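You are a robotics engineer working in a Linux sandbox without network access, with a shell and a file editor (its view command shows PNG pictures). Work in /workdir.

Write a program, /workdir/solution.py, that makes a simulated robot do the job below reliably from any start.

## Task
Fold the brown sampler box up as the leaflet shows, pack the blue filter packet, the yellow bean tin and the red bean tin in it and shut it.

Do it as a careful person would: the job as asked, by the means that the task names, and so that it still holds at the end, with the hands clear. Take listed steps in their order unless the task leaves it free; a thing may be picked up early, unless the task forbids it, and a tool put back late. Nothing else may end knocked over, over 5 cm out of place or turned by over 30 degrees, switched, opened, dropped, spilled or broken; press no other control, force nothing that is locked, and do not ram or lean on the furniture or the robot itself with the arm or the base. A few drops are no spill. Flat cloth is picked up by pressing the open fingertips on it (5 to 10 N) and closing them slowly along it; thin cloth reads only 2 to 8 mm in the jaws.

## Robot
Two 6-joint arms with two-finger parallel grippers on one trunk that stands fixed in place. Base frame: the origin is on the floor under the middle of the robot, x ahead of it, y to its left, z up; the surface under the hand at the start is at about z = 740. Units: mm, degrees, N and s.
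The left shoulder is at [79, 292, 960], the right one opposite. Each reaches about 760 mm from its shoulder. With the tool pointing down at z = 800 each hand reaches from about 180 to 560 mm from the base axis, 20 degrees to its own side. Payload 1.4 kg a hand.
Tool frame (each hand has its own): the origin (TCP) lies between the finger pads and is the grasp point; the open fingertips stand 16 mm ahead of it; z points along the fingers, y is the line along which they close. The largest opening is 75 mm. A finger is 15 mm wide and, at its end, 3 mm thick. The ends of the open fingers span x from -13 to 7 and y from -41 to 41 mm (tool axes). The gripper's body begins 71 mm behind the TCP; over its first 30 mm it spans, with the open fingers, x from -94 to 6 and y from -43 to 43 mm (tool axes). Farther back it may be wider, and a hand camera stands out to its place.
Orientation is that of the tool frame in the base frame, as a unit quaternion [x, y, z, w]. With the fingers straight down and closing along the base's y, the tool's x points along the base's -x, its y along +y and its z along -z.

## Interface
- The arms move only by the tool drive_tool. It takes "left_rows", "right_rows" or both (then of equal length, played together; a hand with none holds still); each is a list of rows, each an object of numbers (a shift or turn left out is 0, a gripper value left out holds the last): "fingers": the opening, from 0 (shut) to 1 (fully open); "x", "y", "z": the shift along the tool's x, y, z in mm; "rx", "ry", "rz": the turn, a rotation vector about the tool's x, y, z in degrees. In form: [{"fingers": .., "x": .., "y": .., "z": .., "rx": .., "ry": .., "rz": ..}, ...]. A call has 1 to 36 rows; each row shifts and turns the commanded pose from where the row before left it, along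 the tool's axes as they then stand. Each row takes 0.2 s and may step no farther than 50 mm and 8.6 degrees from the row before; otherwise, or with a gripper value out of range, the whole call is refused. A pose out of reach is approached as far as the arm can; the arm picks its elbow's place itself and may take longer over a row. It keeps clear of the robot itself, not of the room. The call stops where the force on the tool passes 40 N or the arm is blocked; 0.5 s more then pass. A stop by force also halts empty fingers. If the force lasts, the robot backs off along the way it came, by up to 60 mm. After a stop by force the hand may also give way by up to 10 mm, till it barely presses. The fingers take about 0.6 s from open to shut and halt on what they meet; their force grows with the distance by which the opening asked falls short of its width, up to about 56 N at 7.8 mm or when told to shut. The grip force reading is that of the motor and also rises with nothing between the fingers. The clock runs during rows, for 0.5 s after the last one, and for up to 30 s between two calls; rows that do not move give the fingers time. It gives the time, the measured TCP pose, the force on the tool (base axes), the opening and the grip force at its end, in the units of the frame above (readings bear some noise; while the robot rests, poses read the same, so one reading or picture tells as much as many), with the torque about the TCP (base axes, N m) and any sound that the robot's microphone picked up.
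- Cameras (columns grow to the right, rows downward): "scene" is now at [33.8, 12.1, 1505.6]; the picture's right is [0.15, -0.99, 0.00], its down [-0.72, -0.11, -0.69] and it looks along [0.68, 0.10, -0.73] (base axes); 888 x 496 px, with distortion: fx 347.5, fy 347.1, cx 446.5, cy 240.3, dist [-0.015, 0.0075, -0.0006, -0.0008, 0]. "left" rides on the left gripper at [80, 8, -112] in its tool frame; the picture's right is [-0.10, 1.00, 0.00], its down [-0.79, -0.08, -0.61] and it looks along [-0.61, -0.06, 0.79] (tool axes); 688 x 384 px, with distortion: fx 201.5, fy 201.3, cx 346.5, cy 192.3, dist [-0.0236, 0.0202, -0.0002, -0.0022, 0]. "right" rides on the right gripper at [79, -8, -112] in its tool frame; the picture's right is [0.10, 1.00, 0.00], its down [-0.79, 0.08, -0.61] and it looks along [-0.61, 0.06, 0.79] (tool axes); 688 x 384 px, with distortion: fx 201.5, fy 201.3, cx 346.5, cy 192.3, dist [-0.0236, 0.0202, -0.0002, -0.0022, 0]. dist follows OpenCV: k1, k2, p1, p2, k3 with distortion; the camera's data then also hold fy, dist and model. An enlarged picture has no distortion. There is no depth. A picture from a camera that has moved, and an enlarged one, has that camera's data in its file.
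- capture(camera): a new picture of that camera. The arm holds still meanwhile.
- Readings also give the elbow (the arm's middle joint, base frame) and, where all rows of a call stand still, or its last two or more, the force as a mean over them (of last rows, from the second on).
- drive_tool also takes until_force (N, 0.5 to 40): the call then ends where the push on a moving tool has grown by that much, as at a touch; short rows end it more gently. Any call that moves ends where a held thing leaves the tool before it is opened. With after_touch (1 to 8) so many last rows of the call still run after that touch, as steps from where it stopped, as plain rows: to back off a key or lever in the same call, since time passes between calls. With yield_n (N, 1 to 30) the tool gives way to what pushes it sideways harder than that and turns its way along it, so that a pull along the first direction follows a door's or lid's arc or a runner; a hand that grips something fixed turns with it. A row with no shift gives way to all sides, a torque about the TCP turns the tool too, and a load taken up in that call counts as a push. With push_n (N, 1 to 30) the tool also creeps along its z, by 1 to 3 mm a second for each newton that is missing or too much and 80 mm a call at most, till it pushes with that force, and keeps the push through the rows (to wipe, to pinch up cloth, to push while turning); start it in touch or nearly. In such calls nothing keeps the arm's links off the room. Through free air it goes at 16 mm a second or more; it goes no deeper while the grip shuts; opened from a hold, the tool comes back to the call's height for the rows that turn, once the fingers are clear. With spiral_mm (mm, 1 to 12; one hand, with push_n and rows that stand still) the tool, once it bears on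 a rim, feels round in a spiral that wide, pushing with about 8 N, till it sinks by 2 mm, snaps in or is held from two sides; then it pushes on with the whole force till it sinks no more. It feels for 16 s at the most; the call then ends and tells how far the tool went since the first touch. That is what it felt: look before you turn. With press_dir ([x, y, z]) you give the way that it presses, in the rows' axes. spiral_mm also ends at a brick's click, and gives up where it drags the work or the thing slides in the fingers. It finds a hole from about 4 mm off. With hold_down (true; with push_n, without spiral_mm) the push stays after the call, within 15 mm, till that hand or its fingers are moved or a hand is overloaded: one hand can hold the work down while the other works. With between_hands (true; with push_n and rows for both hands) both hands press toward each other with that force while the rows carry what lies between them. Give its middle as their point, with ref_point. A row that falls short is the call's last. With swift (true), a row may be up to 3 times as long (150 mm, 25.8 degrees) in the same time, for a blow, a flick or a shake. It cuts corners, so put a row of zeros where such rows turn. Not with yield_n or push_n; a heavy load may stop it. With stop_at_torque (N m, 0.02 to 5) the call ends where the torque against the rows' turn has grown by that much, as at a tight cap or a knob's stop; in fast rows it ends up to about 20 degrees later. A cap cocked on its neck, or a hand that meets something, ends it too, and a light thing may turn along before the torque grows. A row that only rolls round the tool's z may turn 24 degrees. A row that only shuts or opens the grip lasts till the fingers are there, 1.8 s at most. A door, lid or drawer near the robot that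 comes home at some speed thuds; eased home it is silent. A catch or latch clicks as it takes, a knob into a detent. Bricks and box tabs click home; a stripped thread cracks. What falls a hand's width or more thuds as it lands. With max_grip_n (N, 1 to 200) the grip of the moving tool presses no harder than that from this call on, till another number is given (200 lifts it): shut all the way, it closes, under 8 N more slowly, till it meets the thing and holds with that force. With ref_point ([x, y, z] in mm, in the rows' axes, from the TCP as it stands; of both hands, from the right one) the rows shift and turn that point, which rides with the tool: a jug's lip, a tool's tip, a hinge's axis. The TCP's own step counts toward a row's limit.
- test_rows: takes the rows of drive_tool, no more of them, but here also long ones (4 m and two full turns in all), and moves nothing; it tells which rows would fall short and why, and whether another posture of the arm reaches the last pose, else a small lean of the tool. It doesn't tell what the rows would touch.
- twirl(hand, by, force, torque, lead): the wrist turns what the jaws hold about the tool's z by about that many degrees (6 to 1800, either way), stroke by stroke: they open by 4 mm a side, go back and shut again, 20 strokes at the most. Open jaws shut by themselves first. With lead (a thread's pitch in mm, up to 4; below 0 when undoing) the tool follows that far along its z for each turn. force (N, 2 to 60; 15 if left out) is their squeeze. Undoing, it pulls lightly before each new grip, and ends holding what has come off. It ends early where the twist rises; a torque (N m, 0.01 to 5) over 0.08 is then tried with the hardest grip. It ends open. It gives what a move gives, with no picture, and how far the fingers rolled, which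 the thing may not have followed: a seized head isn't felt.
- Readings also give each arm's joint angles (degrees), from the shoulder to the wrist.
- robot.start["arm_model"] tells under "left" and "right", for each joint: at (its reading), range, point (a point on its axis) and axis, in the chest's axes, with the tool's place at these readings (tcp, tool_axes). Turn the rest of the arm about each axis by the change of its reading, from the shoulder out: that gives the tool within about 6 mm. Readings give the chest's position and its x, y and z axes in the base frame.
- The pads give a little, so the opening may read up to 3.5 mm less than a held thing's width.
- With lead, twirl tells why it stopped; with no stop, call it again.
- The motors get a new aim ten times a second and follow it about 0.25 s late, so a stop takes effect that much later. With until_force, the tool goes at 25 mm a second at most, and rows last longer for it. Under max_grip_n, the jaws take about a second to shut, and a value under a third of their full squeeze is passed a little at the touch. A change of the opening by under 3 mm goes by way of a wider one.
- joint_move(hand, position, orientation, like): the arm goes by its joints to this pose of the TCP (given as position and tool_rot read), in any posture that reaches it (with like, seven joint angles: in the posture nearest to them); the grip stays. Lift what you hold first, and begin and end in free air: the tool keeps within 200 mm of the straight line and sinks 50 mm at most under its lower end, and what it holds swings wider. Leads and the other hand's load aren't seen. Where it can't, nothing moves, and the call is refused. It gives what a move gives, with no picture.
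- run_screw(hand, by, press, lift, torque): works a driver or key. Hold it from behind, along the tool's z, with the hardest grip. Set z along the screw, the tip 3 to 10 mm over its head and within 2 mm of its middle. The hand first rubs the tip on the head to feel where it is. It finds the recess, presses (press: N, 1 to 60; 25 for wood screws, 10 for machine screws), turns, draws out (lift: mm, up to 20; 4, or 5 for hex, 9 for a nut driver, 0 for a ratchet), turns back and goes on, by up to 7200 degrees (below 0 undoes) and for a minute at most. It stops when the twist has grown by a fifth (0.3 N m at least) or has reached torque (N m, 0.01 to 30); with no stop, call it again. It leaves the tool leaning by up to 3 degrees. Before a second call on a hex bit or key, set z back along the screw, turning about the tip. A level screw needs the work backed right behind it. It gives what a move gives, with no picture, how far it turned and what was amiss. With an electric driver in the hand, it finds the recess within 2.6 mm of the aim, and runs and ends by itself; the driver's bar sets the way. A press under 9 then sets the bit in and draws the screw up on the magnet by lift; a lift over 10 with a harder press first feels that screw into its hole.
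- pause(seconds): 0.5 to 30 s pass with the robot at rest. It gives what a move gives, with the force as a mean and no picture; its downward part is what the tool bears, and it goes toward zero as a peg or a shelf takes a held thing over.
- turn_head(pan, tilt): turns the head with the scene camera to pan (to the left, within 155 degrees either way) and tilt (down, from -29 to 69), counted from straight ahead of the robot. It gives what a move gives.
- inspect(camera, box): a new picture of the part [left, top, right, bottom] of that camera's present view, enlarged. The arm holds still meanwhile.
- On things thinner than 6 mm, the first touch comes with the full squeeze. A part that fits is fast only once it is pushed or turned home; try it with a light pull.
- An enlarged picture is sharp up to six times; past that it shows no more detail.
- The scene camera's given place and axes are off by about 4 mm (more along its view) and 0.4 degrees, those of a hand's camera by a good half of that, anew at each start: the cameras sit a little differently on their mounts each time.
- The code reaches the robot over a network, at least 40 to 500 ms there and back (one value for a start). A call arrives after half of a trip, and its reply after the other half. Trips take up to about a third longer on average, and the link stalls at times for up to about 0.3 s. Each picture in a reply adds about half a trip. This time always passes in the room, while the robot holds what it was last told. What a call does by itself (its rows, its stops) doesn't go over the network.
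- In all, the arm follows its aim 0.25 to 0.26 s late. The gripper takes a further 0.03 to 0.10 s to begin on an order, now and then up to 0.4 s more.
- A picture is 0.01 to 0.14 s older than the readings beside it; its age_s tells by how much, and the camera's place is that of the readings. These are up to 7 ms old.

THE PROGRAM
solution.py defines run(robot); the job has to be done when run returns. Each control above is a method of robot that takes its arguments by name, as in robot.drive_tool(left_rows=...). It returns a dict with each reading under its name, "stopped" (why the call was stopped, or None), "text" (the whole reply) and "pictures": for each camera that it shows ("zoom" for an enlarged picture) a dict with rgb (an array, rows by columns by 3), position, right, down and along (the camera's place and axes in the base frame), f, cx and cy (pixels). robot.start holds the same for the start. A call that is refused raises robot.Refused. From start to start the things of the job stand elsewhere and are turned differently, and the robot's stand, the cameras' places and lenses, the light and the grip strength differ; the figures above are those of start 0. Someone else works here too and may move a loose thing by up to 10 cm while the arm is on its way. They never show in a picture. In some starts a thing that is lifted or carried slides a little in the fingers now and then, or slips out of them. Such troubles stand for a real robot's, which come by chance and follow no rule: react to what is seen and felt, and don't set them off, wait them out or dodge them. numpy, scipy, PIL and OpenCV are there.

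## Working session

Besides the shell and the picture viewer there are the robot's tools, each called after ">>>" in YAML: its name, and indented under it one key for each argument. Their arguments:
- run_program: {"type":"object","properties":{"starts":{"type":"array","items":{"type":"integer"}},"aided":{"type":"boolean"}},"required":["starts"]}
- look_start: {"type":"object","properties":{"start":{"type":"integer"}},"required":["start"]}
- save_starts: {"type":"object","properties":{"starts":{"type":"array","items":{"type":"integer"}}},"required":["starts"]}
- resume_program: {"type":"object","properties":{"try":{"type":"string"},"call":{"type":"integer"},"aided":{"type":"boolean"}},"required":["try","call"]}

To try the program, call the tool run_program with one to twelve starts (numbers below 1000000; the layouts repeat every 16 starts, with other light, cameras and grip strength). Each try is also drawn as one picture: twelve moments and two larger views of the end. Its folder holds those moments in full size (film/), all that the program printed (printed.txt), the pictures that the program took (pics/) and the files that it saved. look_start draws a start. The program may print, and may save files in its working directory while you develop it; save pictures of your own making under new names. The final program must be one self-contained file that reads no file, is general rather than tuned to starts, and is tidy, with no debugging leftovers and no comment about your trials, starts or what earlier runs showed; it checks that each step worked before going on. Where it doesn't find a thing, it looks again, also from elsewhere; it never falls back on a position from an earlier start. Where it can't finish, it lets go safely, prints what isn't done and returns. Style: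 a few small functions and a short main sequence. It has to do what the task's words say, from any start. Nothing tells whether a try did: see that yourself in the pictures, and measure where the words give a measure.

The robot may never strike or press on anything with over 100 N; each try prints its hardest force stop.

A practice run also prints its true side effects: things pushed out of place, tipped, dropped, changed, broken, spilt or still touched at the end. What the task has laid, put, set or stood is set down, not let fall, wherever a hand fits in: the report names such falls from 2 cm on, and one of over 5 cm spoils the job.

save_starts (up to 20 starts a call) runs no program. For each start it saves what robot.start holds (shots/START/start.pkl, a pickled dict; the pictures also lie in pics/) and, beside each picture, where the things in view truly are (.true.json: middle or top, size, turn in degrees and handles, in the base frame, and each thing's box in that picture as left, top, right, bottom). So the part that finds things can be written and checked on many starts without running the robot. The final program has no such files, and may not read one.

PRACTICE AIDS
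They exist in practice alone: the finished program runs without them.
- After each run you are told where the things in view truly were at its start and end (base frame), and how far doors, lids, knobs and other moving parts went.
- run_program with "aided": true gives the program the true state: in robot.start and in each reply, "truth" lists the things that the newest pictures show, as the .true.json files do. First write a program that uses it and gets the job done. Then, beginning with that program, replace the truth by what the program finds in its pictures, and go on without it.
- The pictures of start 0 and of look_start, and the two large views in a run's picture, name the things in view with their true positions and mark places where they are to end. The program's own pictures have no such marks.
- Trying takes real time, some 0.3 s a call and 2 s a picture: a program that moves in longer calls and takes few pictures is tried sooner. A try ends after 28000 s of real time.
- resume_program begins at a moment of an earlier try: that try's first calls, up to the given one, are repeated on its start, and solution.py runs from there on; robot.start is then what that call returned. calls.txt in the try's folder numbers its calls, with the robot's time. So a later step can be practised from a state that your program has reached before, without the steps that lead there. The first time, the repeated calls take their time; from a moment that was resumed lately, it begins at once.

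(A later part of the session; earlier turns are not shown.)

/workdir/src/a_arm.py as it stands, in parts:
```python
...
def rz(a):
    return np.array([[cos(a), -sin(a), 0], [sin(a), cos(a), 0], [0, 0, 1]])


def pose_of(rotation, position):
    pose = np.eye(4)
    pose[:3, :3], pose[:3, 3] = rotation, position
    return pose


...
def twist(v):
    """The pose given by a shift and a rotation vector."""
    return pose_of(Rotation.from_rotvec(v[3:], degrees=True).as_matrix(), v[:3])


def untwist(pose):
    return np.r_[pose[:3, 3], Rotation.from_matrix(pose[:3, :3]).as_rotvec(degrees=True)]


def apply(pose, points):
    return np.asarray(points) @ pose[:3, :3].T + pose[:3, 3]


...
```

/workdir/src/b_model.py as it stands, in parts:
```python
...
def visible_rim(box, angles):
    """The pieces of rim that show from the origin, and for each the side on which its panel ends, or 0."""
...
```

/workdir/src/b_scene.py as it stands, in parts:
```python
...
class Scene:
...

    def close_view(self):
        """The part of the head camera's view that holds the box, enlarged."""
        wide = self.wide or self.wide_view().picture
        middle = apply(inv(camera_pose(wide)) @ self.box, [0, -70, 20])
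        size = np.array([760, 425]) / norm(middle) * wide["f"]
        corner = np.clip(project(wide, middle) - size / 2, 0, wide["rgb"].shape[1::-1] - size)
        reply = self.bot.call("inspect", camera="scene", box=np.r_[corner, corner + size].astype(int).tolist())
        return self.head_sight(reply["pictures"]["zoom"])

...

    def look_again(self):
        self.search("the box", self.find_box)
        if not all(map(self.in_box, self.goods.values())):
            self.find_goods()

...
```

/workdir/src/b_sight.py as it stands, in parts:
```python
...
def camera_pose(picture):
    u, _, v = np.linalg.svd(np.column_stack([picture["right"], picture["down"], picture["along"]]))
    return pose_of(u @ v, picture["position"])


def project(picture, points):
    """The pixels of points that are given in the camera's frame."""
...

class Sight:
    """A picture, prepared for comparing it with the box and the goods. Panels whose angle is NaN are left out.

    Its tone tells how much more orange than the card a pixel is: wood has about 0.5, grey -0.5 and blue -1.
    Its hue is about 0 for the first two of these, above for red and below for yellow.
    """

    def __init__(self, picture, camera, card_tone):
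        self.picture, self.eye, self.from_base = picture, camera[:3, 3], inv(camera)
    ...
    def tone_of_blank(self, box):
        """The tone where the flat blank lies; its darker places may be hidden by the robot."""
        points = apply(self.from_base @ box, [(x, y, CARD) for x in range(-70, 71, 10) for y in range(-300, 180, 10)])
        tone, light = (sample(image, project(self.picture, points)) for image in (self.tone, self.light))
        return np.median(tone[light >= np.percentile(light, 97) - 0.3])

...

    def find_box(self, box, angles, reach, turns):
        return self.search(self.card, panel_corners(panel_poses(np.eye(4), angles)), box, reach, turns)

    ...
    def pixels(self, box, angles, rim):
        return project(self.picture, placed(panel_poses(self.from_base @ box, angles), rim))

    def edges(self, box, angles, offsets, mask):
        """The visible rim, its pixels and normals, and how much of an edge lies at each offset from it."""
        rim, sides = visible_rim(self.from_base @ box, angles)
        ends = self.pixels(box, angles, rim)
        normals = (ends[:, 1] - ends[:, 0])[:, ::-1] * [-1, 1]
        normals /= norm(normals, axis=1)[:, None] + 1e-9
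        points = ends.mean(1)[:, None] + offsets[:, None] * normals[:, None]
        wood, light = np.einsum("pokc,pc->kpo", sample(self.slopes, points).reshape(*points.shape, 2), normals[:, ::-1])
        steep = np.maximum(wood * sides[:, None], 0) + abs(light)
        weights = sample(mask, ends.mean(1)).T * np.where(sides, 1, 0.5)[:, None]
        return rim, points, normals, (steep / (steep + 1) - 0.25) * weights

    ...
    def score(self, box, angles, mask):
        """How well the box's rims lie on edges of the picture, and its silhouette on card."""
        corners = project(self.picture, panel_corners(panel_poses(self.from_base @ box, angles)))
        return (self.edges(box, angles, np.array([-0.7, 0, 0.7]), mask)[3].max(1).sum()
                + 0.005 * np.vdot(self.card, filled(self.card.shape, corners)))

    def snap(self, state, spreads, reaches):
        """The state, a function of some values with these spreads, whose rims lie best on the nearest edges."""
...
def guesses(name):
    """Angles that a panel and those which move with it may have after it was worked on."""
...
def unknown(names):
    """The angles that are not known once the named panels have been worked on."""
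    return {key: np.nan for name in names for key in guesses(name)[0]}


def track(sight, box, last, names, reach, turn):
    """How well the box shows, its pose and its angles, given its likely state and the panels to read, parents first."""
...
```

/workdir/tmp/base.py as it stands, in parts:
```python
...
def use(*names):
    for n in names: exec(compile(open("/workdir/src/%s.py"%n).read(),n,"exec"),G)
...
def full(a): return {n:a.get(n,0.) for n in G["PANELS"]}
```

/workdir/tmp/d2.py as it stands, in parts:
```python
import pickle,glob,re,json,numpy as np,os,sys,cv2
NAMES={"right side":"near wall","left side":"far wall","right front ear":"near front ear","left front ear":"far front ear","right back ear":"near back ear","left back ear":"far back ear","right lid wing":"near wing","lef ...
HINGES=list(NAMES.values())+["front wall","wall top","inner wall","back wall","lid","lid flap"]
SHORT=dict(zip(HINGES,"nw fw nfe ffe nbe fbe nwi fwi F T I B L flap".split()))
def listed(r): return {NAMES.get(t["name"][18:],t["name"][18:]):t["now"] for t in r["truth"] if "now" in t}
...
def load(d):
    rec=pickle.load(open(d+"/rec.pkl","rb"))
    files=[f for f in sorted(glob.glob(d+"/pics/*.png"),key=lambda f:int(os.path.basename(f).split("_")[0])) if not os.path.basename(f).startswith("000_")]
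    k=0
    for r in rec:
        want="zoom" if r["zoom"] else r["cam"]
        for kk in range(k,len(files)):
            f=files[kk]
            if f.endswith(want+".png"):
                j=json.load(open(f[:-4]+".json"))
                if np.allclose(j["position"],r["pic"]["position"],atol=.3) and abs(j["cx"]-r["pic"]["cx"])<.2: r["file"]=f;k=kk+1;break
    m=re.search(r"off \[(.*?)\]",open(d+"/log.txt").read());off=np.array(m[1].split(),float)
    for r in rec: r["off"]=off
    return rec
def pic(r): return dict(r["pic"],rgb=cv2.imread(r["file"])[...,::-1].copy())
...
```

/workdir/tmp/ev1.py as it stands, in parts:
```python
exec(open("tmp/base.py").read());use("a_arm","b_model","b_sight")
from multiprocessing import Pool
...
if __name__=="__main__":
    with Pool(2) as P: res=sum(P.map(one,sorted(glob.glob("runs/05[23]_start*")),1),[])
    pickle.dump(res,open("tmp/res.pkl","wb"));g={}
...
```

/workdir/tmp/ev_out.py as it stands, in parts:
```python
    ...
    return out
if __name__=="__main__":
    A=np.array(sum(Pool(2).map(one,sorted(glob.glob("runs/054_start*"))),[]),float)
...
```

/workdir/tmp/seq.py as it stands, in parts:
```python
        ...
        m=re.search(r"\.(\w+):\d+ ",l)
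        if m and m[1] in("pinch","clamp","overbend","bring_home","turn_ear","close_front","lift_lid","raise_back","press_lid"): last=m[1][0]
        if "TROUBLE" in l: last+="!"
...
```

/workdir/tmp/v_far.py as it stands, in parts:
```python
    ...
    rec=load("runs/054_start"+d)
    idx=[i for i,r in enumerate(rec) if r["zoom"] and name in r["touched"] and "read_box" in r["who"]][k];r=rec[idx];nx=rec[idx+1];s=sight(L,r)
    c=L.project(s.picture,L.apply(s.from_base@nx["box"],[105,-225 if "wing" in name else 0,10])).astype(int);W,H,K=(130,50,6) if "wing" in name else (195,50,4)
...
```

```bash
cd /workdir; cat tmp/base.py | cut -c1-200; cat > tmp/ev2.py <<'EOF'
exec(open("tmp/base.py").read());use("a_arm","b_model","b_sight")
from multiprocessing import Pool
import d2
FLAT=full({})
def names_of(r):
    n=r["names"][0] if r["names"] else None
    if r["what"]=="fold" and n.endswith("wall"): return [n,n.replace("wall","front ear"),n.replace("wall","back ear")]
    if r["what"]=="turn_ear": return list(r["names"])[::-1]
    if n=="back wall": return ["lid"]
    return [n] if n and n!="all" else []
def old(d):
    rec=load(d);r=[r for r in rec if r["zoom"]][0];p=pic(r);ct=Sight(p,camera_pose(p),0).tone_of_blank(r["box"]);s=Sight(p,camera_pose(p),ct)
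    b=s.find_box(r["box"],FLAT,30,range(-2,3))[1];seen,_=s.snap(lambda v:(b@twist(v),FLAT),[20,20,8,.3,.3,3],(8,5,3,2));fix=r["box"]@inv(seen);out=[]
    for i,r in enumerate(rec):
        if not r["zoom"] or "file" not in r or r["what"] in("hover","","look_again") or r["what"].endswith("?") or (r["what"]=="press_lid" and i<len(rec)-1) or r["box"][1,3]>200: continue
        names=names_of(r);T=full(r["true"]);moved=[k for n in names for k in guesses(n)[0]];A=T|{k:rec[i-1]["true"][k] for k in moved}
        if not names: continue
        if r["what"]=="fold": A[names[0]]=88
        if r["what"]=="turn_ear": A[names[1]]=88
        if r["what"]=="bring_home": A[names[0]]=45
        if r["what"]=="pinch": A[names[0]]+=8
        out.append(dict(id="%s%s/%d"%(d[7],d[-2:],i),file=r["file"],pic={k:v for k,v in pic(r).items() if k!="rgb"},cam=fix@camera_pose(r["pic"]),ct=ct,box=r["box"],prior=A,names=names,what=r["what"],true={k:T[k] for k in T if k in r["sure"] and k in moved}))
    return out
def new(d):
    rec=d2.load(d);out=[]
    for i,r in enumerate(rec[:-1]):
        if r["zoom"] and "read_box" in r["who"] and r["touched"] and "file" in r:
            T=d2.listed(r);moved=list(unknown(r["touched"]));what=[w for w in r["who"] if w not in("call","close_view","read_box","look","find_box","search")][0]
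            out.append(dict(id="%s%s/%d"%(d[7],d[-2:],r["n"]),file=r["file"],pic=r["pic"],cam=camera_pose(r["pic"])@r["lens"],ct=r["tones"]["scene"],box=rec[i+1]["box"],prior=r["angles"],names=r["touched"],what={"overbend":"fold"}.get(what,what),true={k:T[k] for k in moved if k in T}))
    return out
if __name__=="__main__":
    with Pool(2) as P: cases=sum(P.map(old,sorted(glob.glob("runs/05[23]_start*")),1)+P.map(new,[d for d in sorted(glob.glob("runs/0[5-9]*_start*")) if d[5:8]>="054" and os.path.exists(d+"/rec.pkl")],1),[])
    pickle.dump(cases,open("tmp/cases.pkl","wb"));print(len(cases))
EOF
cat > tmp/ev3.py <<'EOF'
exec(open("tmp/base.py").read());use("a_arm","b_model","b_sight")
from multiprocessing import Pool
import cv2
ONLY=[a for a in sys.argv[1:] if "=" not in a];OPT=dict(a.split("=") for a in sys.argv[1:] if "=" in a)
def one(c):
    s=Sight(dict(c["pic"],rgb=cv2.imread(c["file"])[...,::-1].copy()),c["cam"],c["ct"]);rng=np.random.default_rng(len(c["file"])+int(c["id"].split("/")[1]));A=dict(c["prior"])
    if "prior" in OPT: A[c["names"][0]]=float(OPT["prior"])
    q,box,A=track(s,c["box"]@pose_of(rz(rng.normal()*1.5),[*rng.normal(size=2)*6,0]),A,c["names"],30,6)
    return q,A
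if __name__=="__main__":
    cases=[c for c in pickle.load(open("tmp/cases.pkl","rb")) if c["true"] and (not ONLY or any(o in c["what"]+":"+c["names"][0] for o in ONLY))]
    with Pool(2) as P: res=P.map(one,cases,4)
    g={}
    for c,(q,A) in zip(cases,res):
        for k in c["true"]:
            f=lambda A:A[k]+(A.get("wall top",0) if k=="inner wall" else A.get("back wall",0) if k=="lid" else 0)
            if k!="wall top": g.setdefault((c["what"],SHORT[k]),[]).append((f(A)-f(c["true"]),f(c["true"]),c["id"],q))
    for k,v in sorted(g.items()):
        e=np.array([a[0] for a in v]);bad=sorted([a for a in v if abs(a[0])>3.5],key=lambda a:-abs(a[0]))
        print("%-11s %-4s n%3d med %5.1f mad %4.1f q %.2f bad %d"%(*k,len(e),np.median(e),1.48*np.median(abs(e-np.median(e))),min(a[3] for a in v),len(bad))," ".join("%s:%.0f%+.0f"%(a[2],a[1],a[0]) for a in bad[:6]))
EOF
time PYTHONPATH=tmp python3 tmp/ev2.py; time python3 tmp/ev3.py ":far w"; python3 tmp/ev3.py ":far w" prior=45 | grep -E " fwi? "
```

```text
import sys;sys.path.insert(0,"/workdir/tmp")
from data import *
import time
np.set_printoptions(precision=1,suppress=True,linewidth=200)
def use(*names):
    for n in names: exec(compile(open("/workdir/src/%s.py"%n).read(),n,"exec"),G)
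G=globals()
def pic(r):
    p=dict(r["pic"]);p["rgb"]=G["cv2"].imread(r["file"])[...,::-1].copy();return p
def full(a): return {n:a.get(n,0.) for n in G["PANELS"]}Traceback (most recent call last):
  File "/workdir/tmp/ev2.py", line 1, in <module>
    exec(open("tmp/base.py").read());use("a_arm","b_model","b_sight")
                                     ~~~^^^^^^^^^^^^^^^^^^^^^^^^^^^^^
  File "<string>", line 6, in use
  File "a_arm", line 12, in <module>
    rec=load(d);r=[r for r in rec if r["zoom"]][0];p=pic(r);ct=Sight(p,camera_pose(p),0).tone_of_blank(r["box"]);s=Sight(p,camera_pose(p),ct)
    ^^^^^^
ModuleNotFoundError: No module named 'cv2'

real	0m0.341s
user	0m0.380s
sys	0m0.051s
Traceback (most recent call last):
  File "/workdir/tmp/ev3.py", line 11, in <module>
    cases=[c for c in pickle.load(open("tmp/cases.pkl","rb")) if c["true"] and (not ONLY or any(o in c["what"]+":"+c["names"][0] for o in ONLY))]
                                  ~~~~^^^^^^^^^^^^^^^^^^^^^^
FileNotFoundError: [Errno 2] No such file or directory: 'tmp/cases.pkl'

real	0m1.526s
user	0m1.563s
sys	0m0.148s
Traceback (most recent call last):
  File "/workdir/tmp/ev3.py", line 11, in <module>
    cases=[c for c in pickle.load(open("tmp/cases.pkl","rb")) if c["true"] and (not ONLY or any(o in c["what"]+":"+c["names"][0] for o in ONLY))]
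                                  ~~~~^^^^^^^^^^^^^^^^^^^^^^
FileNotFoundError: [Errno 2] No such file or directory: 'tmp/cases.pkl'
```

```bash
cd /workdir; time python3 tmp/ev2.py; time python3 tmp/ev3.py ":far w"; python3 tmp/ev3.py ":far w" prior=45 | grep -E " fwi? "
```

```text
multiprocessing.pool.RemoteTraceback: 
"""
Traceback (most recent call last):
  File "/workdir/tmp/ev2.py", line 28, in new
    T=d2.listed(r);moved=list(unknown(r["touched"]));what=[w for w in r["who"] if w not in("call","close_view","read_box","look","find_box","search")][0]
                                                          ~~~~~~~~~~~~~~~~~~~~~~~~~~~~~~~~~~~~~~~~~~~~~~~~~~~~~~~~~~~~~~~~~~~~~~~~~~~~~~~~~~~~~~~~~~~~^^^
IndexError: list index out of range
"""

The above exception was the direct cause of the following exception:

Traceback (most recent call last):
  File "/workdir/tmp/ev2.py", line 32, in <module>
    with Pool(2) as P: cases=sum(P.map(old,sorted(glob.glob("runs/05[23]_start*")),1)+P.map(new,[d for d in sorted(glob.glob("runs/0[5-9]*_start*")) if d[5:8]>="054" and os.path.exists(d+"/rec.pkl")],1),[])
                                                                                      ~~~~~^^^^^^^^^^^^^^^^^^^^^^^^^^^^^^^^^^^^^^^^^^^^^^^^^^^^^^^^^^^^^^^^^^^^^^^^^^^^^^^^^^^^^^^^^^^^^^^^^^^^^^^^^^^^^^^
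IndexError: list index out of range

real	0m16.739s
user	0m27.713s
sys	0m1.929s
Traceback (most recent call last):
  File "/workdir/tmp/ev3.py", line 11, in <module>
    cases=[c for c in pickle.load(open("tmp/cases.pkl","rb")) if c["true"] and (not ONLY or any(o in c["what"]+":"+c["names"][0] for o in ONLY))]
                                  ~~~~^^^^^^^^^^^^^^^^^^^^^^
FileNotFoundError: [Errno 2] No such file or directory: 'tmp/cases.pkl'

real	0m1.383s
user	0m1.475s
sys	0m0.112s
Traceback (most recent call last):
  File "/workdir/tmp/ev3.py", line 11, in <module>
    cases=[c for c in pickle.load(open("tmp/cases.pkl","rb")) if c["true"] and (not ONLY or any(o in c["what"]+":"+c["names"][0] for o in ONLY))]
                                  ~~~~^^^^^^^^^^^^^^^^^^^^^^
FileNotFoundError: [Errno 2] No such file or directory: 'tmp/cases.pkl'
```

```bash
cd /workdir; sed -i 's/what=\[w for w in r\["who"\] if/what=[w for w in r["who"]+["again"] if/' tmp/ev2.py; python3 tmp/ev2.py 2>&1 | tail -1; time python3 tmp/ev3.py ":far w" 2>&1 | tail; python3 tmp/ev3.py ":far w" prior=45 | grep -E " fwi? "
```

```text
945
fold        fbe  n 59 med   0.4 mad  0.7 q 0.21 bad 3 432/227:1-21 434/217:0-14 432/253:1-6
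fold        ffe  n 43 med   0.8 mad  1.1 q 0.55 bad 1 321/55:0+4
fold        fw   n 43 med   0.2 mad  0.5 q 0.55 bad 1 2t2/52:86-4
fold        fwi  n 27 med  -0.0 mad  0.6 q 0.58 bad 0 
look_again  fwi  n 11 med  26.5 mad  4.5 q 0.70 bad 11 447/593:15+35 447/605:15+35 447/557:15+35 447/569:15+35 447/581:15+35 436/628:17+26
pinch       fw   n 69 med   0.3 mad  2.3 q 0.65 bad 25 324/54:27+20 2t8/55:29+17 2t0/47:27+16 2t1/53:29+14 325/59:29+13 2t3/49:30+10
pinch       fwi  n 30 med   5.0 mad  5.7 q 0.65 bad 18 2t3/92:14+23 2t6/97:19+11 2t0/103:26+11 325/116:26+11 331/100:20+10 214/99:10+10
turn_ear    fbe  n 19 med  -0.7 mad  0.7 q 0.07 bad 7 441/401:96-115 440/417:96-101 447/435:93-98 437/365:93-98 435/419:95-61 436/458:92-53
turn_ear    ffe  n 32 med   1.0 mad  2.2 q 0.71 bad 7 2t8/73:81+13 2t0/63:85+12 2t1/68:86+12 212/63:87+11 210/77:85+8 214/65:87+5
turn_ear    fw   n 51 med   0.3 mad  0.5 q 0.07 bad 4 435/419:89+19 436/458:91+17 441/401:91+15 442/481:89+9
bring_home  fw   n  2 med   3.0 mad  1.6 q 0.84 bad 1 210/45:48+4
fold        fw   n 43 med   0.2 mad  0.5 q 0.55 bad 1 2t2/52:86-4
fold        fwi  n 27 med  -0.0 mad  0.6 q 0.58 bad 1 437/459:37+4
look_again  fwi  n 11 med  26.5 mad  4.5 q 0.70 bad 11 447/593:15+35 447/605:15+35 447/557:15+35 447/569:15+35 447/581:15+35 436/628:17+26
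pinch       fw   n 69 med   1.5 mad  3.8 q 0.65 bad 30 318/52:20+28 330/50:22+25 329/52:24+23 317/52:27+21 324/54:27+20 2t8/55:29+18
pinch       fwi  n 30 med   7.2 mad  8.7 q 0.65 bad 20 2t1/98:10+39 214/99:10+34 2t3/92:14+27 331/100:20+23 2t6/97:19+19 325/116:26+15
turn_ear    fw   n 51 med   0.3 mad  0.5 q 0.07 bad 5 442/481:89+19 435/419:89+19 440/417:90+17 436/458:91+17 441/401:91+15
real	1m42.890s
user	3m16.681s
sys	0m4.197s
```

```bash
cd /workdir; python3 - <<'EOF'
p="src/b_sight.py";s=open(p).read()
s=s.replace("np.where(sides, 1, 0.5)[:, None]","np.where(sides, 1, INNER)[:, None]").replace("+ 0.005 * np.vdot","+ AREA * np.vdot")
s=s.replace("class Sight:","import os\nINNER=float(os.environ.get('INNER',.5));AREA=float(os.environ.get('AREA',.005))\nclass Sight:")
open(p,"w").write(s)
EOF
for v in "0 0.005" "0 0.015" "0.2 0.015"; do set -- $v; echo "== $v"; INNER=$1 AREA=$2 python3 tmp/ev3.py "pinch:far w" "look_again:far w" prior=45 | grep -E " fwi? "; done
```

```text
== 0 0.005
look_again  fwi  n 11 med  -0.4 mad  1.4 q 0.49 bad 0 
pinch       fw   n 69 med   0.3 mad  1.8 q 0.48 bad 16 324/54:27+17 325/59:29+13 2t4/51:31+8 2t2/49:29+8 2t6/48:29+7 322/51:29+7
pinch       fwi  n 30 med   7.4 mad  9.2 q 0.42 bad 18 2t1/98:10+36 214/99:10+33 2t3/92:14+28 2t6/97:19+20 325/116:26+15 2t9/103:28+14
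== 0 0.015
look_again  fwi  n 11 med   0.4 mad  1.3 q 0.49 bad 0 
pinch       fw   n 69 med   0.3 mad  1.5 q 0.48 bad 12 324/54:27+18 214/50:30+10 2t6/48:29+7 322/51:29+7 2t2/49:29+6 2t4/51:31+5
pinch       fwi  n 30 med   4.8 mad  5.6 q 0.42 bad 18 2t1/98:10+36 214/99:10+33 2t3/92:14+28 2t6/97:19+20 325/116:26+12 2t0/103:26+11
== 0.2 0.015
look_again  fwi  n 11 med   0.3 mad  1.4 q 0.69 bad 0 
pinch       fw   n 69 med   0.5 mad  2.4 q 0.56 bad 21 324/54:27+19 2t8/55:29+16 2t1/53:29+16 2t0/47:27+15 2t3/49:30+9 2t6/48:29+9
pinch       fwi  n 30 med   5.5 mad  6.5 q 0.58 bad 17 2t1/98:10+37 214/99:10+33 2t3/92:14+27 2t6/97:19+20 325/116:26+12 2t0/103:26+11
```

```bash
cd /workdir; for s in 35 41; do awk '/STEP folding the far back ear 0/{f=1} /STEP moving/{exit} f' runs/054_start$s/log.txt | sed -E 's/SEE.*fbe=/SEE fbe=/' | cut -c1-150; done
```

```text
409 STEP folding the far back ear 0 t 767 real 1317 cpu 66
411   LOC q 0.73 moved 0.1 err [-0.1 -0.5 -0.1]
412    .turn_ear:11 r tip [  96.3 -138.8   25.8] e [ 0.5 -1.5  0.8] 0.3 F [-1  0  2] w 38.6 g 0.2
413    .turn_ear:19 r tip [ 60.  -34.   32.3] e [7.2 2.2 0.3] 1.9 F [-4 -3  0] w 17.6 g 0.5
415    .turn_ear:21 r tip [ 42.3 -85.7  35.6] e [ 0.7  0.2 -0.4] 0.3 F [ 3  2 -1] w 17.4 g 0.1
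416    .turn_ear:25 r tip [ 37.  -86.2  94.6] e [ 0.4 -0.6 -0.4] 0.1 F [ 0 -1 -1] w 19.5 g 0.0
417    .travel:3 r tip [ 36.1 -86.8 108.5] e [-0.5 -1.2 -1.5] 0.1 F [ 1  0 -2] w 19.5 g 0.0
419   SEE fbe=95 | q 0.80 true fw 89 fbe 95 | [378.9 -87.7] -1 moved [ 0.7 -0.1  0.3] err [ 0.6 -0.6 -0.8]
391 STEP folding the far back ear 0 t 771 real 1243 cpu 65
393   LOC q 0.74 moved 0.4 err [ 0.7 -0.1  0.8]
394    .turn_ear:11 r tip [ 115.7 -129.8   27. ] e [ 0.2 -0.8  2. ] 0.4 F [0 0 1] w 37.8 g 0.1
395    .turn_ear:19 r tip [ 59.5 -34.6  32.8] e [6.8 1.6 0.8] 1.7 F [-5 -3  0] w 17.0 g 0.7
397    .turn_ear:21 r tip [ 41.3 -85.3  35.8] e [-0.3  0.6 -0.2] 0.4 F [-3 -1  0] w 16.9 g 0.1
398    .turn_ear:25 r tip [ 35.7 -83.9  94.6] e [-0.8  1.7 -0.4] 0.2 F [ 2  0 -2] w 19.6 g 0.0
399    .travel:3 r tip [ 35.2 -84.7 108.8] e [-1.4  0.9 -1.2] 0.2 F [ 0  0 -1] w 19.6 g 0.0
401   SEE fbe=96 | q 0.79 true fw 91 fbe 96 | [ 376.6 -103.7] -1 moved [ 0.8 -0.4  0.6] err [0.5 0.5 0.3]
```

```bash
cd /workdir; cat > tmp/v_case.py <<'EOF'
exec(open("tmp/base.py").read());use("a_arm","b_model","b_sight")
import cv2
cases={c["id"]:c for c in pickle.load(open("tmp/cases.pkl","rb"))};ims=[]
for id in sys.argv[2:]:
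    c=cases[id];s=Sight(dict(c["pic"],rgb=cv2.imread(c["file"])[...,::-1].copy()),c["cam"],c["ct"]);name=c["names"][0];A=dict(c["prior"]);A[name]=float(sys.argv[1])
    q,box,A=track(s,c["box"],A,c["names"],30,6);print(id,q,A[name],c["true"],untwist(inv(c["box"])@box)[[0,1,5]])
    p=project(s.picture,apply(s.from_base@box,[100,-245 if "wing" in name else 0,10])).astype(int);W,H,K=(150,36,5) if "wing" in name else (187,45,4)
    im=cv2.resize(s.picture["rgb"][p[1]-H:p[1]+H,p[0]-W:p[0]+W,::-1],None,fx=K,fy=K,interpolation=cv2.INTER_CUBIC)
    for B,col in ((A|c["true"],(0,255,0)),(A,(0,0,255))):
        for q in s.pixels(box,B,visible_rim(s.from_base@box,B)[0]).mean(1): cv2.circle(im,tuple(((q-[p[0]-W,p[1]-H]+.5)*K).astype(int)),2,col,-1)
    ims.append(im[:,:1496])
cv2.imwrite("tmp/a.png",np.vstack(ims))
EOF
INNER=0 AREA=.015 python3 tmp/v_case.py 45 2t1/98 2t3/92 324/54
```

```text
2t1/98 0.4226790120363398 46.12784001847929 {'far wing': 9.8} [-1.2 -1.   0.3]
2t3/92 0.5294187661178338 42.08617065014505 {'far wing': 13.9} [-1.5 -0.5  0.3]
324/54 0.5453149001536098 24.858615832300018 {'far wall': 27.3} [0.1 0.2 0.2]
```

View /workdir/tmp/a.png

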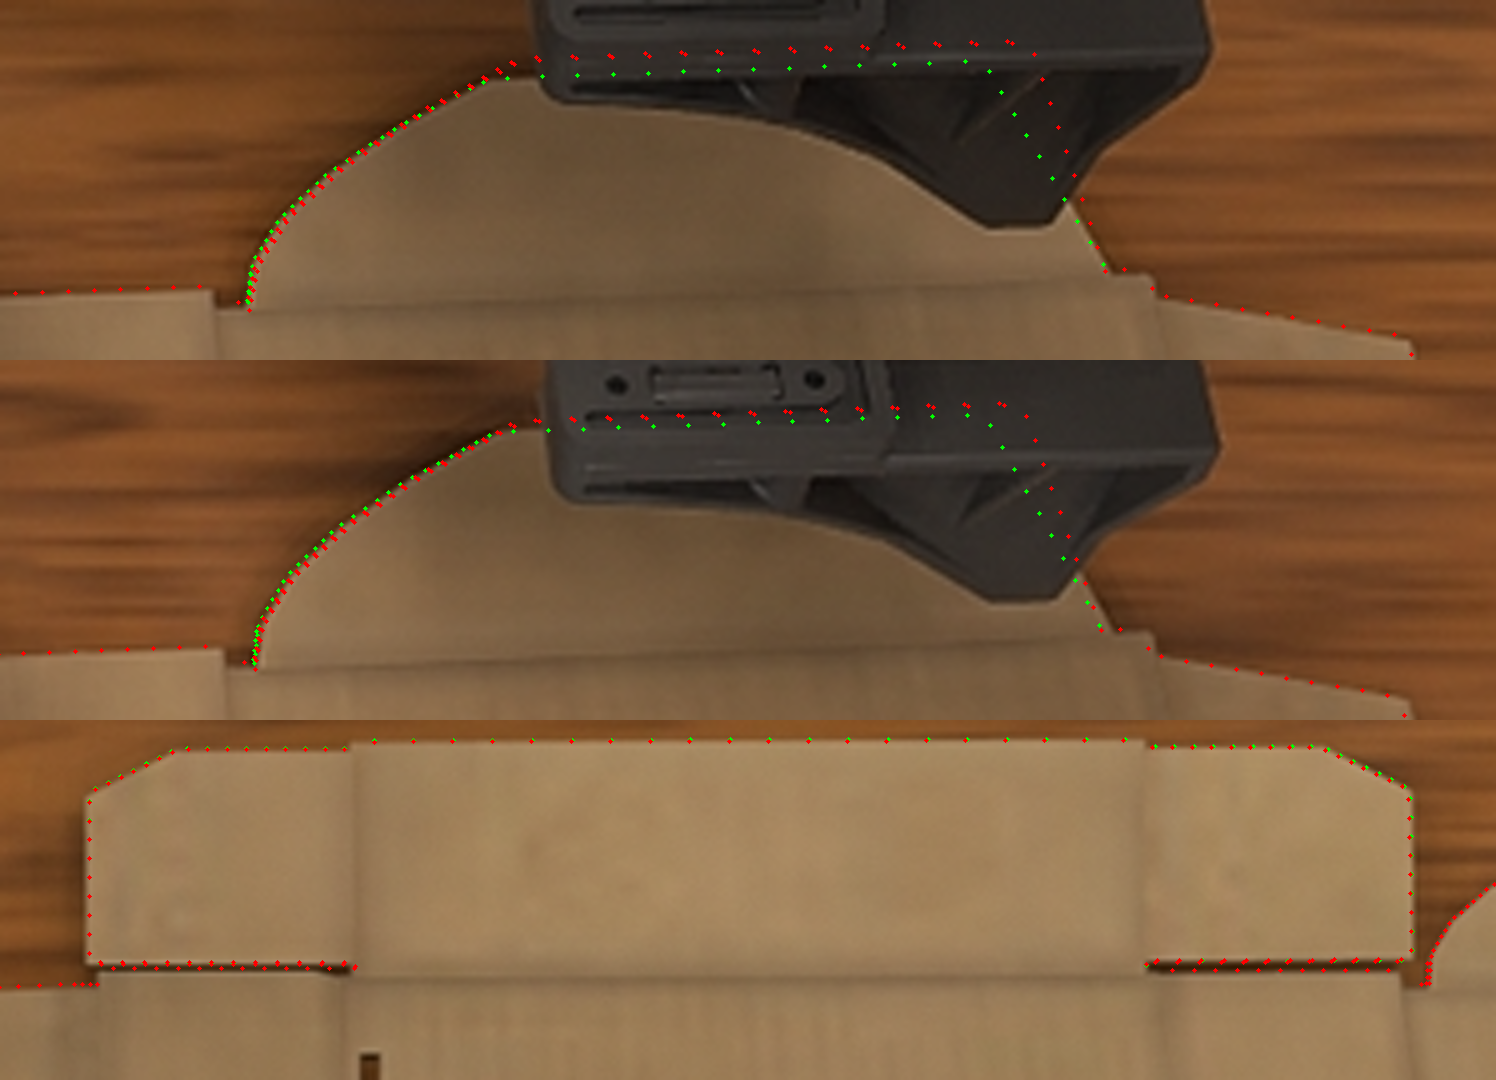

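```bash
cd /workdir; python3 - <<'EOF'
p="src/b_sight.py";s=open(p).read()
s=s.replace("def edges(self, box, angles, offsets, mask):","def edges(self, box, angles, offsets, mask, inner=0.5):").replace("np.where(sides, 1, INNER)","np.where(sides, 1, inner)").replace("np.array([-0.7, 0, 0.7]), mask)","np.array([-0.7, 0, 0.7]), mask, INNER)")
open(p,"w").write(s)
EOF
sed -i 's/if c\["true"\] and (not ONLY/if c["true"] and not(c["id"][0] in "23" and c["what"]=="pinch") and not(c["id"][0]=="4" and c["names"][-1]=="far back ear" and c["what"]=="turn_ear") and (not ONLY/' tmp/ev3.py
(python3 tmp/ev3.py > tmp/e_old.txt; INNER=0 AREA=.015 python3 tmp/ev3.py > tmp/e_new.txt) ; diff tmp/e_old.txt tmp/e_new.txt | grep "^[<>]" | sort -k2,3 -s | cut -c1-150
```

```text
< again       fbe  n  2 med  -4.6 mad  3.8 q 0.83 bad 1 432/229:1-7
> again       fbe  n  2 med  -3.7 mad  5.3 q 0.83 bad 1 432/229:1-7
< bring_home  nw   n 23 med  -0.8 mad  0.4 q 0.39 bad 2 2t3/39:48+38 2t9/42:48+38
> bring_home  nw   n 23 med  -0.8 mad  0.4 q 0.29 bad 2 2t9/42:48+38 2t3/39:48+19
< fold        fbe  n 59 med   0.4 mad  0.7 q 0.21 bad 3 432/227:1-21 434/217:0-14 432/253:1-6
> fold        fbe  n 59 med   0.4 mad  0.7 q 0.21 bad 3 432/227:1-19 432/253:1-6 434/217:0-5
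< fold        ffe  n 43 med   0.8 mad  1.1 q 0.55 bad 1 321/55:0+4
> fold        ffe  n 43 med   0.8 mad  1.1 q 0.55 bad 0 
< fold        flap n 25 med   0.3 mad  1.8 q 0.35 bad 3 2t1/113:80+32 211/129:81+26 317/114:79+5
> fold        flap n 25 med   0.0 mad  1.3 q 0.35 bad 2 2t1/113:80+32 211/129:81+26
< fold        fw   n 43 med   0.2 mad  0.5 q 0.55 bad 1 2t2/52:86-4
> fold        fw   n 43 med   0.2 mad  0.4 q 0.55 bad 1 2t2/52:86-4
< fold        fwi  n 27 med  -0.0 mad  0.6 q 0.58 bad 0 
> fold        fwi  n 27 med  -0.1 mad  0.6 q 0.58 bad 0 
< fold        nbe  n 60 med  -0.1 mad  0.5 q 0.50 bad 1 2t8/48:0+17
> fold        nbe  n 60 med  -0.0 mad  0.6 q 0.59 bad 0 
< fold        nfe  n 35 med   0.4 mad  0.4 q 0.50 bad 1 2t8/48:0+19
> fold        nfe  n 35 med   0.3 mad  0.4 q 0.59 bad 0 
< fold        nw   n 46 med  -0.6 mad  0.4 q 0.50 bad 1 2t8/48:87-21
> fold        nw   n 46 med  -0.8 mad  0.6 q 0.59 bad 6 322/44:95-5 329/45:93-4 318/48:96-4 330/46:95-4 331/46:96-4 316/47:94-4
< fold        nwi  n 34 med  -0.7 mad  0.4 q 0.52 bad 4 214/90:86-13 331/98:93-5 440/474:93-4 317/95:92-4
> fold        nwi  n 34 med  -0.8 mad  0.5 q 0.52 bad 10 214/90:86-13 211/108:88-6 2t0/96:89-6 2t6/94:81-5 2t1/93:88-5 447/518:92-5
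< lift_lid    B    n 14 med  -0.3 mad  1.6 q 0.50 bad 2 331/116:15-5 317/116:16-5
> lift_lid    B    n 14 med  -0.7 mad  1.7 q 0.50 bad 1 317/116:16-5
< lift_lid    L    n 19 med  -0.1 mad  0.8 q 0.50 bad 5 2t3/110:-1+17 212/110:-3+15 211/132:-2+15 2t1/122:9+13 2t1/119:9+10
> lift_lid    L    n 19 med   0.1 mad  1.1 q 0.50 bad 5 2t3/110:-1+17 212/110:-3+16 211/132:-2+15 2t1/122:9+13 2t1/119:9+10
< look_again  fwi  n 11 med  26.5 mad  4.5 q 0.70 bad 11 447/593:15+35 447/605:15+35 447/557:15+35 447/569:15+35 447/581:15+35 436/628:17+26
> look_again  fwi  n 11 med   0.2 mad  1.8 q 0.73 bad 0 
< look_again  nwi  n  4 med  -0.5 mad  0.3 q 0.70 bad 0 
> look_again  nwi  n  4 med  -0.8 mad  0.3 q 0.70 bad 0 
< pinch       flap n  9 med  -1.5 mad  1.6 q 0.66 bad 1 440/543:21+4
> pinch       flap n  9 med  -1.5 mad  1.3 q 0.66 bad 1 437/509:33-4
< pinch       fw   n  3 med   0.0 mad  0.6 q 0.65 bad 1 442/132:29+8
> pinch       fw   n  3 med   0.3 mad  1.0 q 0.65 bad 0 
< pinch       fwi  n  2 med   3.1 mad  3.6 q 0.73 bad 1 442/597:28+5
> pinch       fwi  n  2 med   1.1 mad  0.3 q 0.73 bad 0 
< pinch       nw   n 14 med  -0.6 mad  0.7 q 0.72 bad 0 
> pinch       nw   n 14 med  -0.6 mad  0.6 q 0.72 bad 0 
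< pinch       nwi  n 23 med  -1.0 mad  0.9 q 0.62 bad 2 441/431:32-4 435/483:29-4
> pinch       nwi  n 23 med  -1.0 mad  0.7 q 0.62 bad 2 441/431:32-4 435/483:29-4
< press_front F    n  1 med   0.7 mad  0.0 q 0.77 bad 0 
> press_front F    n  1 med   0.7 mad  0.0 q 0.78 bad 0 
< press_front I    n  1 med   2.2 mad  0.0 q 0.77 bad 0 
> press_front I    n  1 med   2.2 mad  0.0 q 0.78 bad 0 
< press_lid   B    n  3 med   2.8 mad  0.3 q 0.64 bad 0 
> press_lid   B    n  3 med   2.9 mad  0.1 q 0.62 bad 0 
< press_lid   L    n  3 med  -0.5 mad  0.2 q 0.64 bad 0 
> press_lid   L    n  3 med   0.9 mad  0.2 q 0.62 bad 0 
< raise_back  B    n 18 med   0.7 mad  0.6 q 0.54 bad 1 2t1/130:11-7
> raise_back  B    n 18 med   0.5 mad  0.4 q 0.56 bad 0 
< raise_back  L    n 24 med   0.5 mad  1.9 q 0.53 bad 9 2t0/123:13+91 2t3/113:14+91 211/135:13+91 2t9/123:13+91 212/113:14+90 214/120:13+90
> raise_back  L    n 24 med   0.4 mad  1.4 q 0.50 bad 9 2t3/113:14+91 2t0/123:13+91 211/135:13+91 2t9/123:13+91 212/113:14+90 214/120:13+90
< roll_front  F    n 48 med  -0.2 mad  1.7 q 0.61 bad 4 2t8/79:96-7 2t8/82:96-7 2t8/85:96-6 2t8/88:96-6
> roll_front  F    n 48 med  -0.2 mad  1.8 q 0.61 bad 4 2t8/82:96-7 2t8/85:96-6 2t8/79:96-6 2t8/88:96-6
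< roll_front  I    n 48 med   0.7 mad  1.3 q 0.61 bad 13 2t8/79:20+166 2t8/88:20+166 2t8/85:20+166 2t8/82:20+166 2t0/75:171-152 441/368:179+7
> roll_front  I    n 48 med   0.8 mad  1.3 q 0.61 bad 14 2t8/88:20+166 2t8/85:20+166 2t8/79:20+166 2t8/82:20+166 2t0/75:171-152 2t0/69:93+45
< shut_lid    B    n 28 med   2.1 mad  0.6 q 0.50 bad 2 211/158:87+4 211/156:87+4
> shut_lid    B    n 28 med   2.1 mad  0.5 q 0.54 bad 2 211/156:87+4 211/158:87+4
< shut_lid    L    n 39 med   1.3 mad  2.4 q 0.50 bad 15 2t3/127:73+92 2t3/125:58+91 2t3/123:28+91 212/123:27+90 212/131:82+88 212/129:83+88
> shut_lid    L    n 39 med   1.2 mad  1.6 q 0.47 bad 13 2t3/127:73+92 2t3/125:58+91 2t3/123:28+91 212/123:27+90 212/131:82+88 212/129:83+88
< turn_ear    fbe  n 12 med  -0.4 mad  0.3 q 0.70 bad 0 
> turn_ear    fbe  n 12 med  -0.4 mad  0.4 q 0.70 bad 0 
< turn_ear    ffe  n 32 med   1.0 mad  2.2 q 0.71 bad 7 2t8/73:81+13 2t0/63:85+12 2t1/68:86+12 212/63:87+11 210/77:85+8 214/65:87+5
> turn_ear    ffe  n 32 med   1.5 mad  2.5 q 0.72 bad 6 2t8/73:81+13 2t1/68:86+12 2t0/63:85+9 210/77:85+8 212/63:87+8 214/65:87+5
< turn_ear    fw   n 44 med   0.2 mad  0.4 q 0.70 bad 0 
> turn_ear    fw   n 44 med   0.1 mad  0.5 q 0.70 bad 0 
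< turn_ear    nbe  n 25 med   1.0 mad  0.6 q 0.68 bad 0 
> turn_ear    nbe  n 25 med   1.0 mad  0.6 q 0.67 bad 0 
< turn_ear    nfe  n 40 med   0.5 mad  0.8 q 0.71 bad 1 2t2/67:84+4
> turn_ear    nfe  n 40 med   0.5 mad  0.7 q 0.67 bad 3 214/68:86+4 2t2/67:84+4 212/66:85+4
< turn_ear    nw   n 65 med  -0.7 mad  0.3 q 0.68 bad 1 331/72:92-4
> turn_ear    nw   n 65 med  -1.1 mad  0.8 q 0.67 bad 22 437/296:90-4 331/82:89-4 331/72:92-4 2t8/76:86-4 318/75:92-4 329/75:92-4
```

```bash
cd /workdir; for v in "0.5 0.015" "0 0.005" "0.2 0.01"; do set -- $v; echo "== $v"; INNER=$1 AREA=$2 python3 tmp/ev3.py "fold:near w" "look_again:far w" "pinch:far w" | grep -E " (nw|fw)i? " | cut -c1-120; done
```

```text
== 0.5 0.015
fold        nw   n 46 med  -0.6 mad  0.4 q 0.59 bad 0 
fold        nwi  n 34 med  -0.7 mad  0.4 q 0.52 bad 4 214/90:86-13 331/98:93-5 440/474:93-4 317/95:92-4
look_again  fwi  n 11 med  26.4 mad 12.8 q 0.71 bad 8 447/593:15+35 447/605:15+35 447/557:15+35 447/569:15+35 447/581:15
pinch       fw   n  3 med   0.3 mad  1.0 q 0.65 bad 1 442/132:29+8
pinch       fwi  n  2 med   3.4 mad  3.1 q 0.73 bad 1 442/597:28+5
== 0 0.005
fold        nw   n 46 med  -0.8 mad  2.0 q 0.59 bad 7 322/44:95-5 329/45:93-4 331/43:95-4 318/48:96-4 330/46:95-4 331/46
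fold        nwi  n 34 med  -0.8 mad  0.5 q 0.52 bad 10 214/90:86-13 211/108:88-6 2t0/96:89-6 2t6/94:81-5 2t1/93:88-5 447
look_again  fwi  n 11 med  -0.5 mad  1.0 q 0.73 bad 0 
pinch       fw   n  3 med   0.3 mad  1.0 q 0.65 bad 0 
pinch       fwi  n  2 med  -1.2 mad  2.7 q 0.72 bad 0 
== 0.2 0.01
fold        nw   n 46 med  -0.6 mad  0.4 q 0.59 bad 0 
fold        nwi  n 34 med  -0.7 mad  0.5 q 0.52 bad 7 214/90:86-13 211/108:88-6 2t1/93:88-5 331/98:93-5 2t0/92:87-5 440/
look_again  fwi  n 11 med   1.3 mad  3.6 q 0.71 bad 3 447/593:15+35 447/569:15+35 436/652:17+26
pinch       fw   n  3 med   0.3 mad  1.0 q 0.65 bad 0 
pinch       fwi  n  2 med   3.4 mad  3.1 q 0.73 bad 1 442/597:28+5
```

```bash
cd /workdir; for s in 35 37 40 41 42 47; do grep -B2 -A3 "clamp:17" runs/054_start$s/log.txt | grep -E "clamp|SEE" | sed -E 's/ +/ /g; s/^[0-9]+ SEE.* ([a-z]+=[-0-9]+) \| q.*/\n\1/; s/^[0-9]+ .clamp:(..) r tip \[ ?([-0-9.]+) [-0-9.]+ ([-0-9.]+) ?\] e \[ ?([-0-9.]+) [-0-9.]+ ([-0-9.]+) ?\] ([0-9.]+) F.* w ([0-9.]+) g.*/z\3 e(\4,\5) a\6 w\7/' | tr '\n' '@' | sed 's/@@/\n/g; s/@/ | /g' | grep -E "^ ?\|? ?(nw|fw|fwi|nwi|flap)=[1-3]" | sed "s/^/$s /"; done | sort -k2,2.3 -s | cut -c1-150
```

```text
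35  | nw=26 | z8.9 e(0.6,1.2) a0.2 w53.0 | z13.1 e(2.7,5.3) a0.9 w19.9 | z37.3 e(4.2,1.5) a1.5 w2.5 | z36.8 e(4.3,1.) a1.5 w2.0 | z19.8 e(-0.4,1.) a0.
37  | nw=27 | z8.4 e(-1.,0.7) a0.3 w52.9 | z11.5 e(1.1,3.8) a0.9 w19.9 | z35.8 e(2.8,1.) a1.1 w2.5 | z35.4 e(3.5,0.6) a1.1 w2.0 | z19.1 e(-0.8,0.8) a0
40  | nw=26 | z8.9 e(0.1,1.1) a0.3 w52.9 | z13. e(0.9,5.3) a0.8 w18.1 | z36.8 e(2.9,0.7) a1.0 w2.6 | z36.8 e(3.7,0.7) a0.9 w2.3 | z20.2 e(-0.3,0.5) a0
41  | nw=24 | z8.8 e(-1.6,1.1) a0.3 w52.9 | z13.7 e(0.4,6.) a0.7 w18.7 | z37.2 e(3.6,-0.5) a1.4 w2.5 | z38.7 e(3.6,1.) a1.2 w2.4 | z18.5 e(-1.5,-0.4) 
42  | fw=37 | z13.9 e(0.6,1.5) a0.3 w46.7 | z19. e(1.7,6.6) a0.1 w14.1 | z37. e(0.5,3.6) a0.4 w5.1 | z37.3 e(-8.8,3.9) a2.1 w1.9
47  | nw=23 | z9.2 e(-0.2,1.5) a0.3 w53.0 | z10. e(1.7,2.3) a0.6 w19.1 | z39.7 e(4.3,1.4) a1.4 w2.3 | z39.1 e(5.3,0.8) a1.3 w1.7 | z19.5 e(-0.5,0.5) a
35 fwi=35 | z6.5 e(0.7,0.1) a0.3 w51.7 | z14.4 e(4.7,8.) a0.9 w14.2 | z28.4 e(-0.2,2.7) a0.4 w7.5 | z34.1 e(-14.7,8.5) a3.4 w2.0
37 fw=35 | z12.9 e(-0.6,1.4) a0.2 w48.0 | z17.3 e(-0.2,5.9) a0.3 w12.5 | z38. e(-3.1,4.6) a1.2 w3.1 | z37.9 e(-6.9,4.5) a1.6 w2.4
37 fwi=29 | z7.1 e(-0.6,-0.1) a0.3 w48.9 | z10.9 e(-0.9,3.7) a0.6 w10.2 | z31.2 e(-2.6,1.9) a0.9 w5.1 | z31.7 e(-3.7,2.4) a1.0 w5.0 | z10.7 e(0.3,2.) 
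40 fwi=37 | z8.6 e(-1.3,2.2) a1.0 w50.7 | z16.9 e(-0.3,10.5) a1.5 w11.2 | z28. e(-3.3,2.9) a1.0 w2.4 | z26.1 e(-5.7,1.) a1.4 w2.1
41 fw=35 | z13.2 e(0.7,1.3) a0.3 w48.4 | z13.6 e(1.6,1.7) a0.3 w13.6 | z35.9 e(-1.4,2.5) a0.7 w5.6 | z38.9 e(-12.9,5.5) a2.9 w2.2 | z22.7 e(-0.5,1.) a
41 fwi=31 | z9.1 e(1.6,2.7) a0.3 w52.6 | z12.2 e(3.4,5.8) a0.7 w14.9 | z28.5 e(-4.,0.) a1.0 w5.3 | z29.1 e(-5.2,0.6) a1.2 w2.1
42 fwi=34 | z8.2 e(0.4,1.1) a0.4 w48.2 | z15.3 e(-3.1,8.2) a0.9 w12.9 | z25.7 e(-5.7,-0.5) a1.4 w2.7 | z25.7 e(-6.,-0.5) a1.3 w2.1
47 fw=38 | z12.6 e(-0.9,0.2) a1.1 w47.2 | z20.3 e(-0.,7.9) a1.1 w10.5 | z37.9 e(-0.5,4.5) a0.6 w4.5 | z38.9 e(-8.9,5.5) a2.2 w2.4 | z28.2 e(0.7,1.9) a
47 fwi=31 | z8. e(1.2,2.5) a0.4 w57.3 | z9.8 e(1.9,4.4) a0.9 w13.1 | z27.5 e(-0.3,-1.1) a0.1 w0.0 | z26.4 e(-1.7,-2.2) a0.3 w0.0 | z13.3 e(1.9,2.1) a0
```

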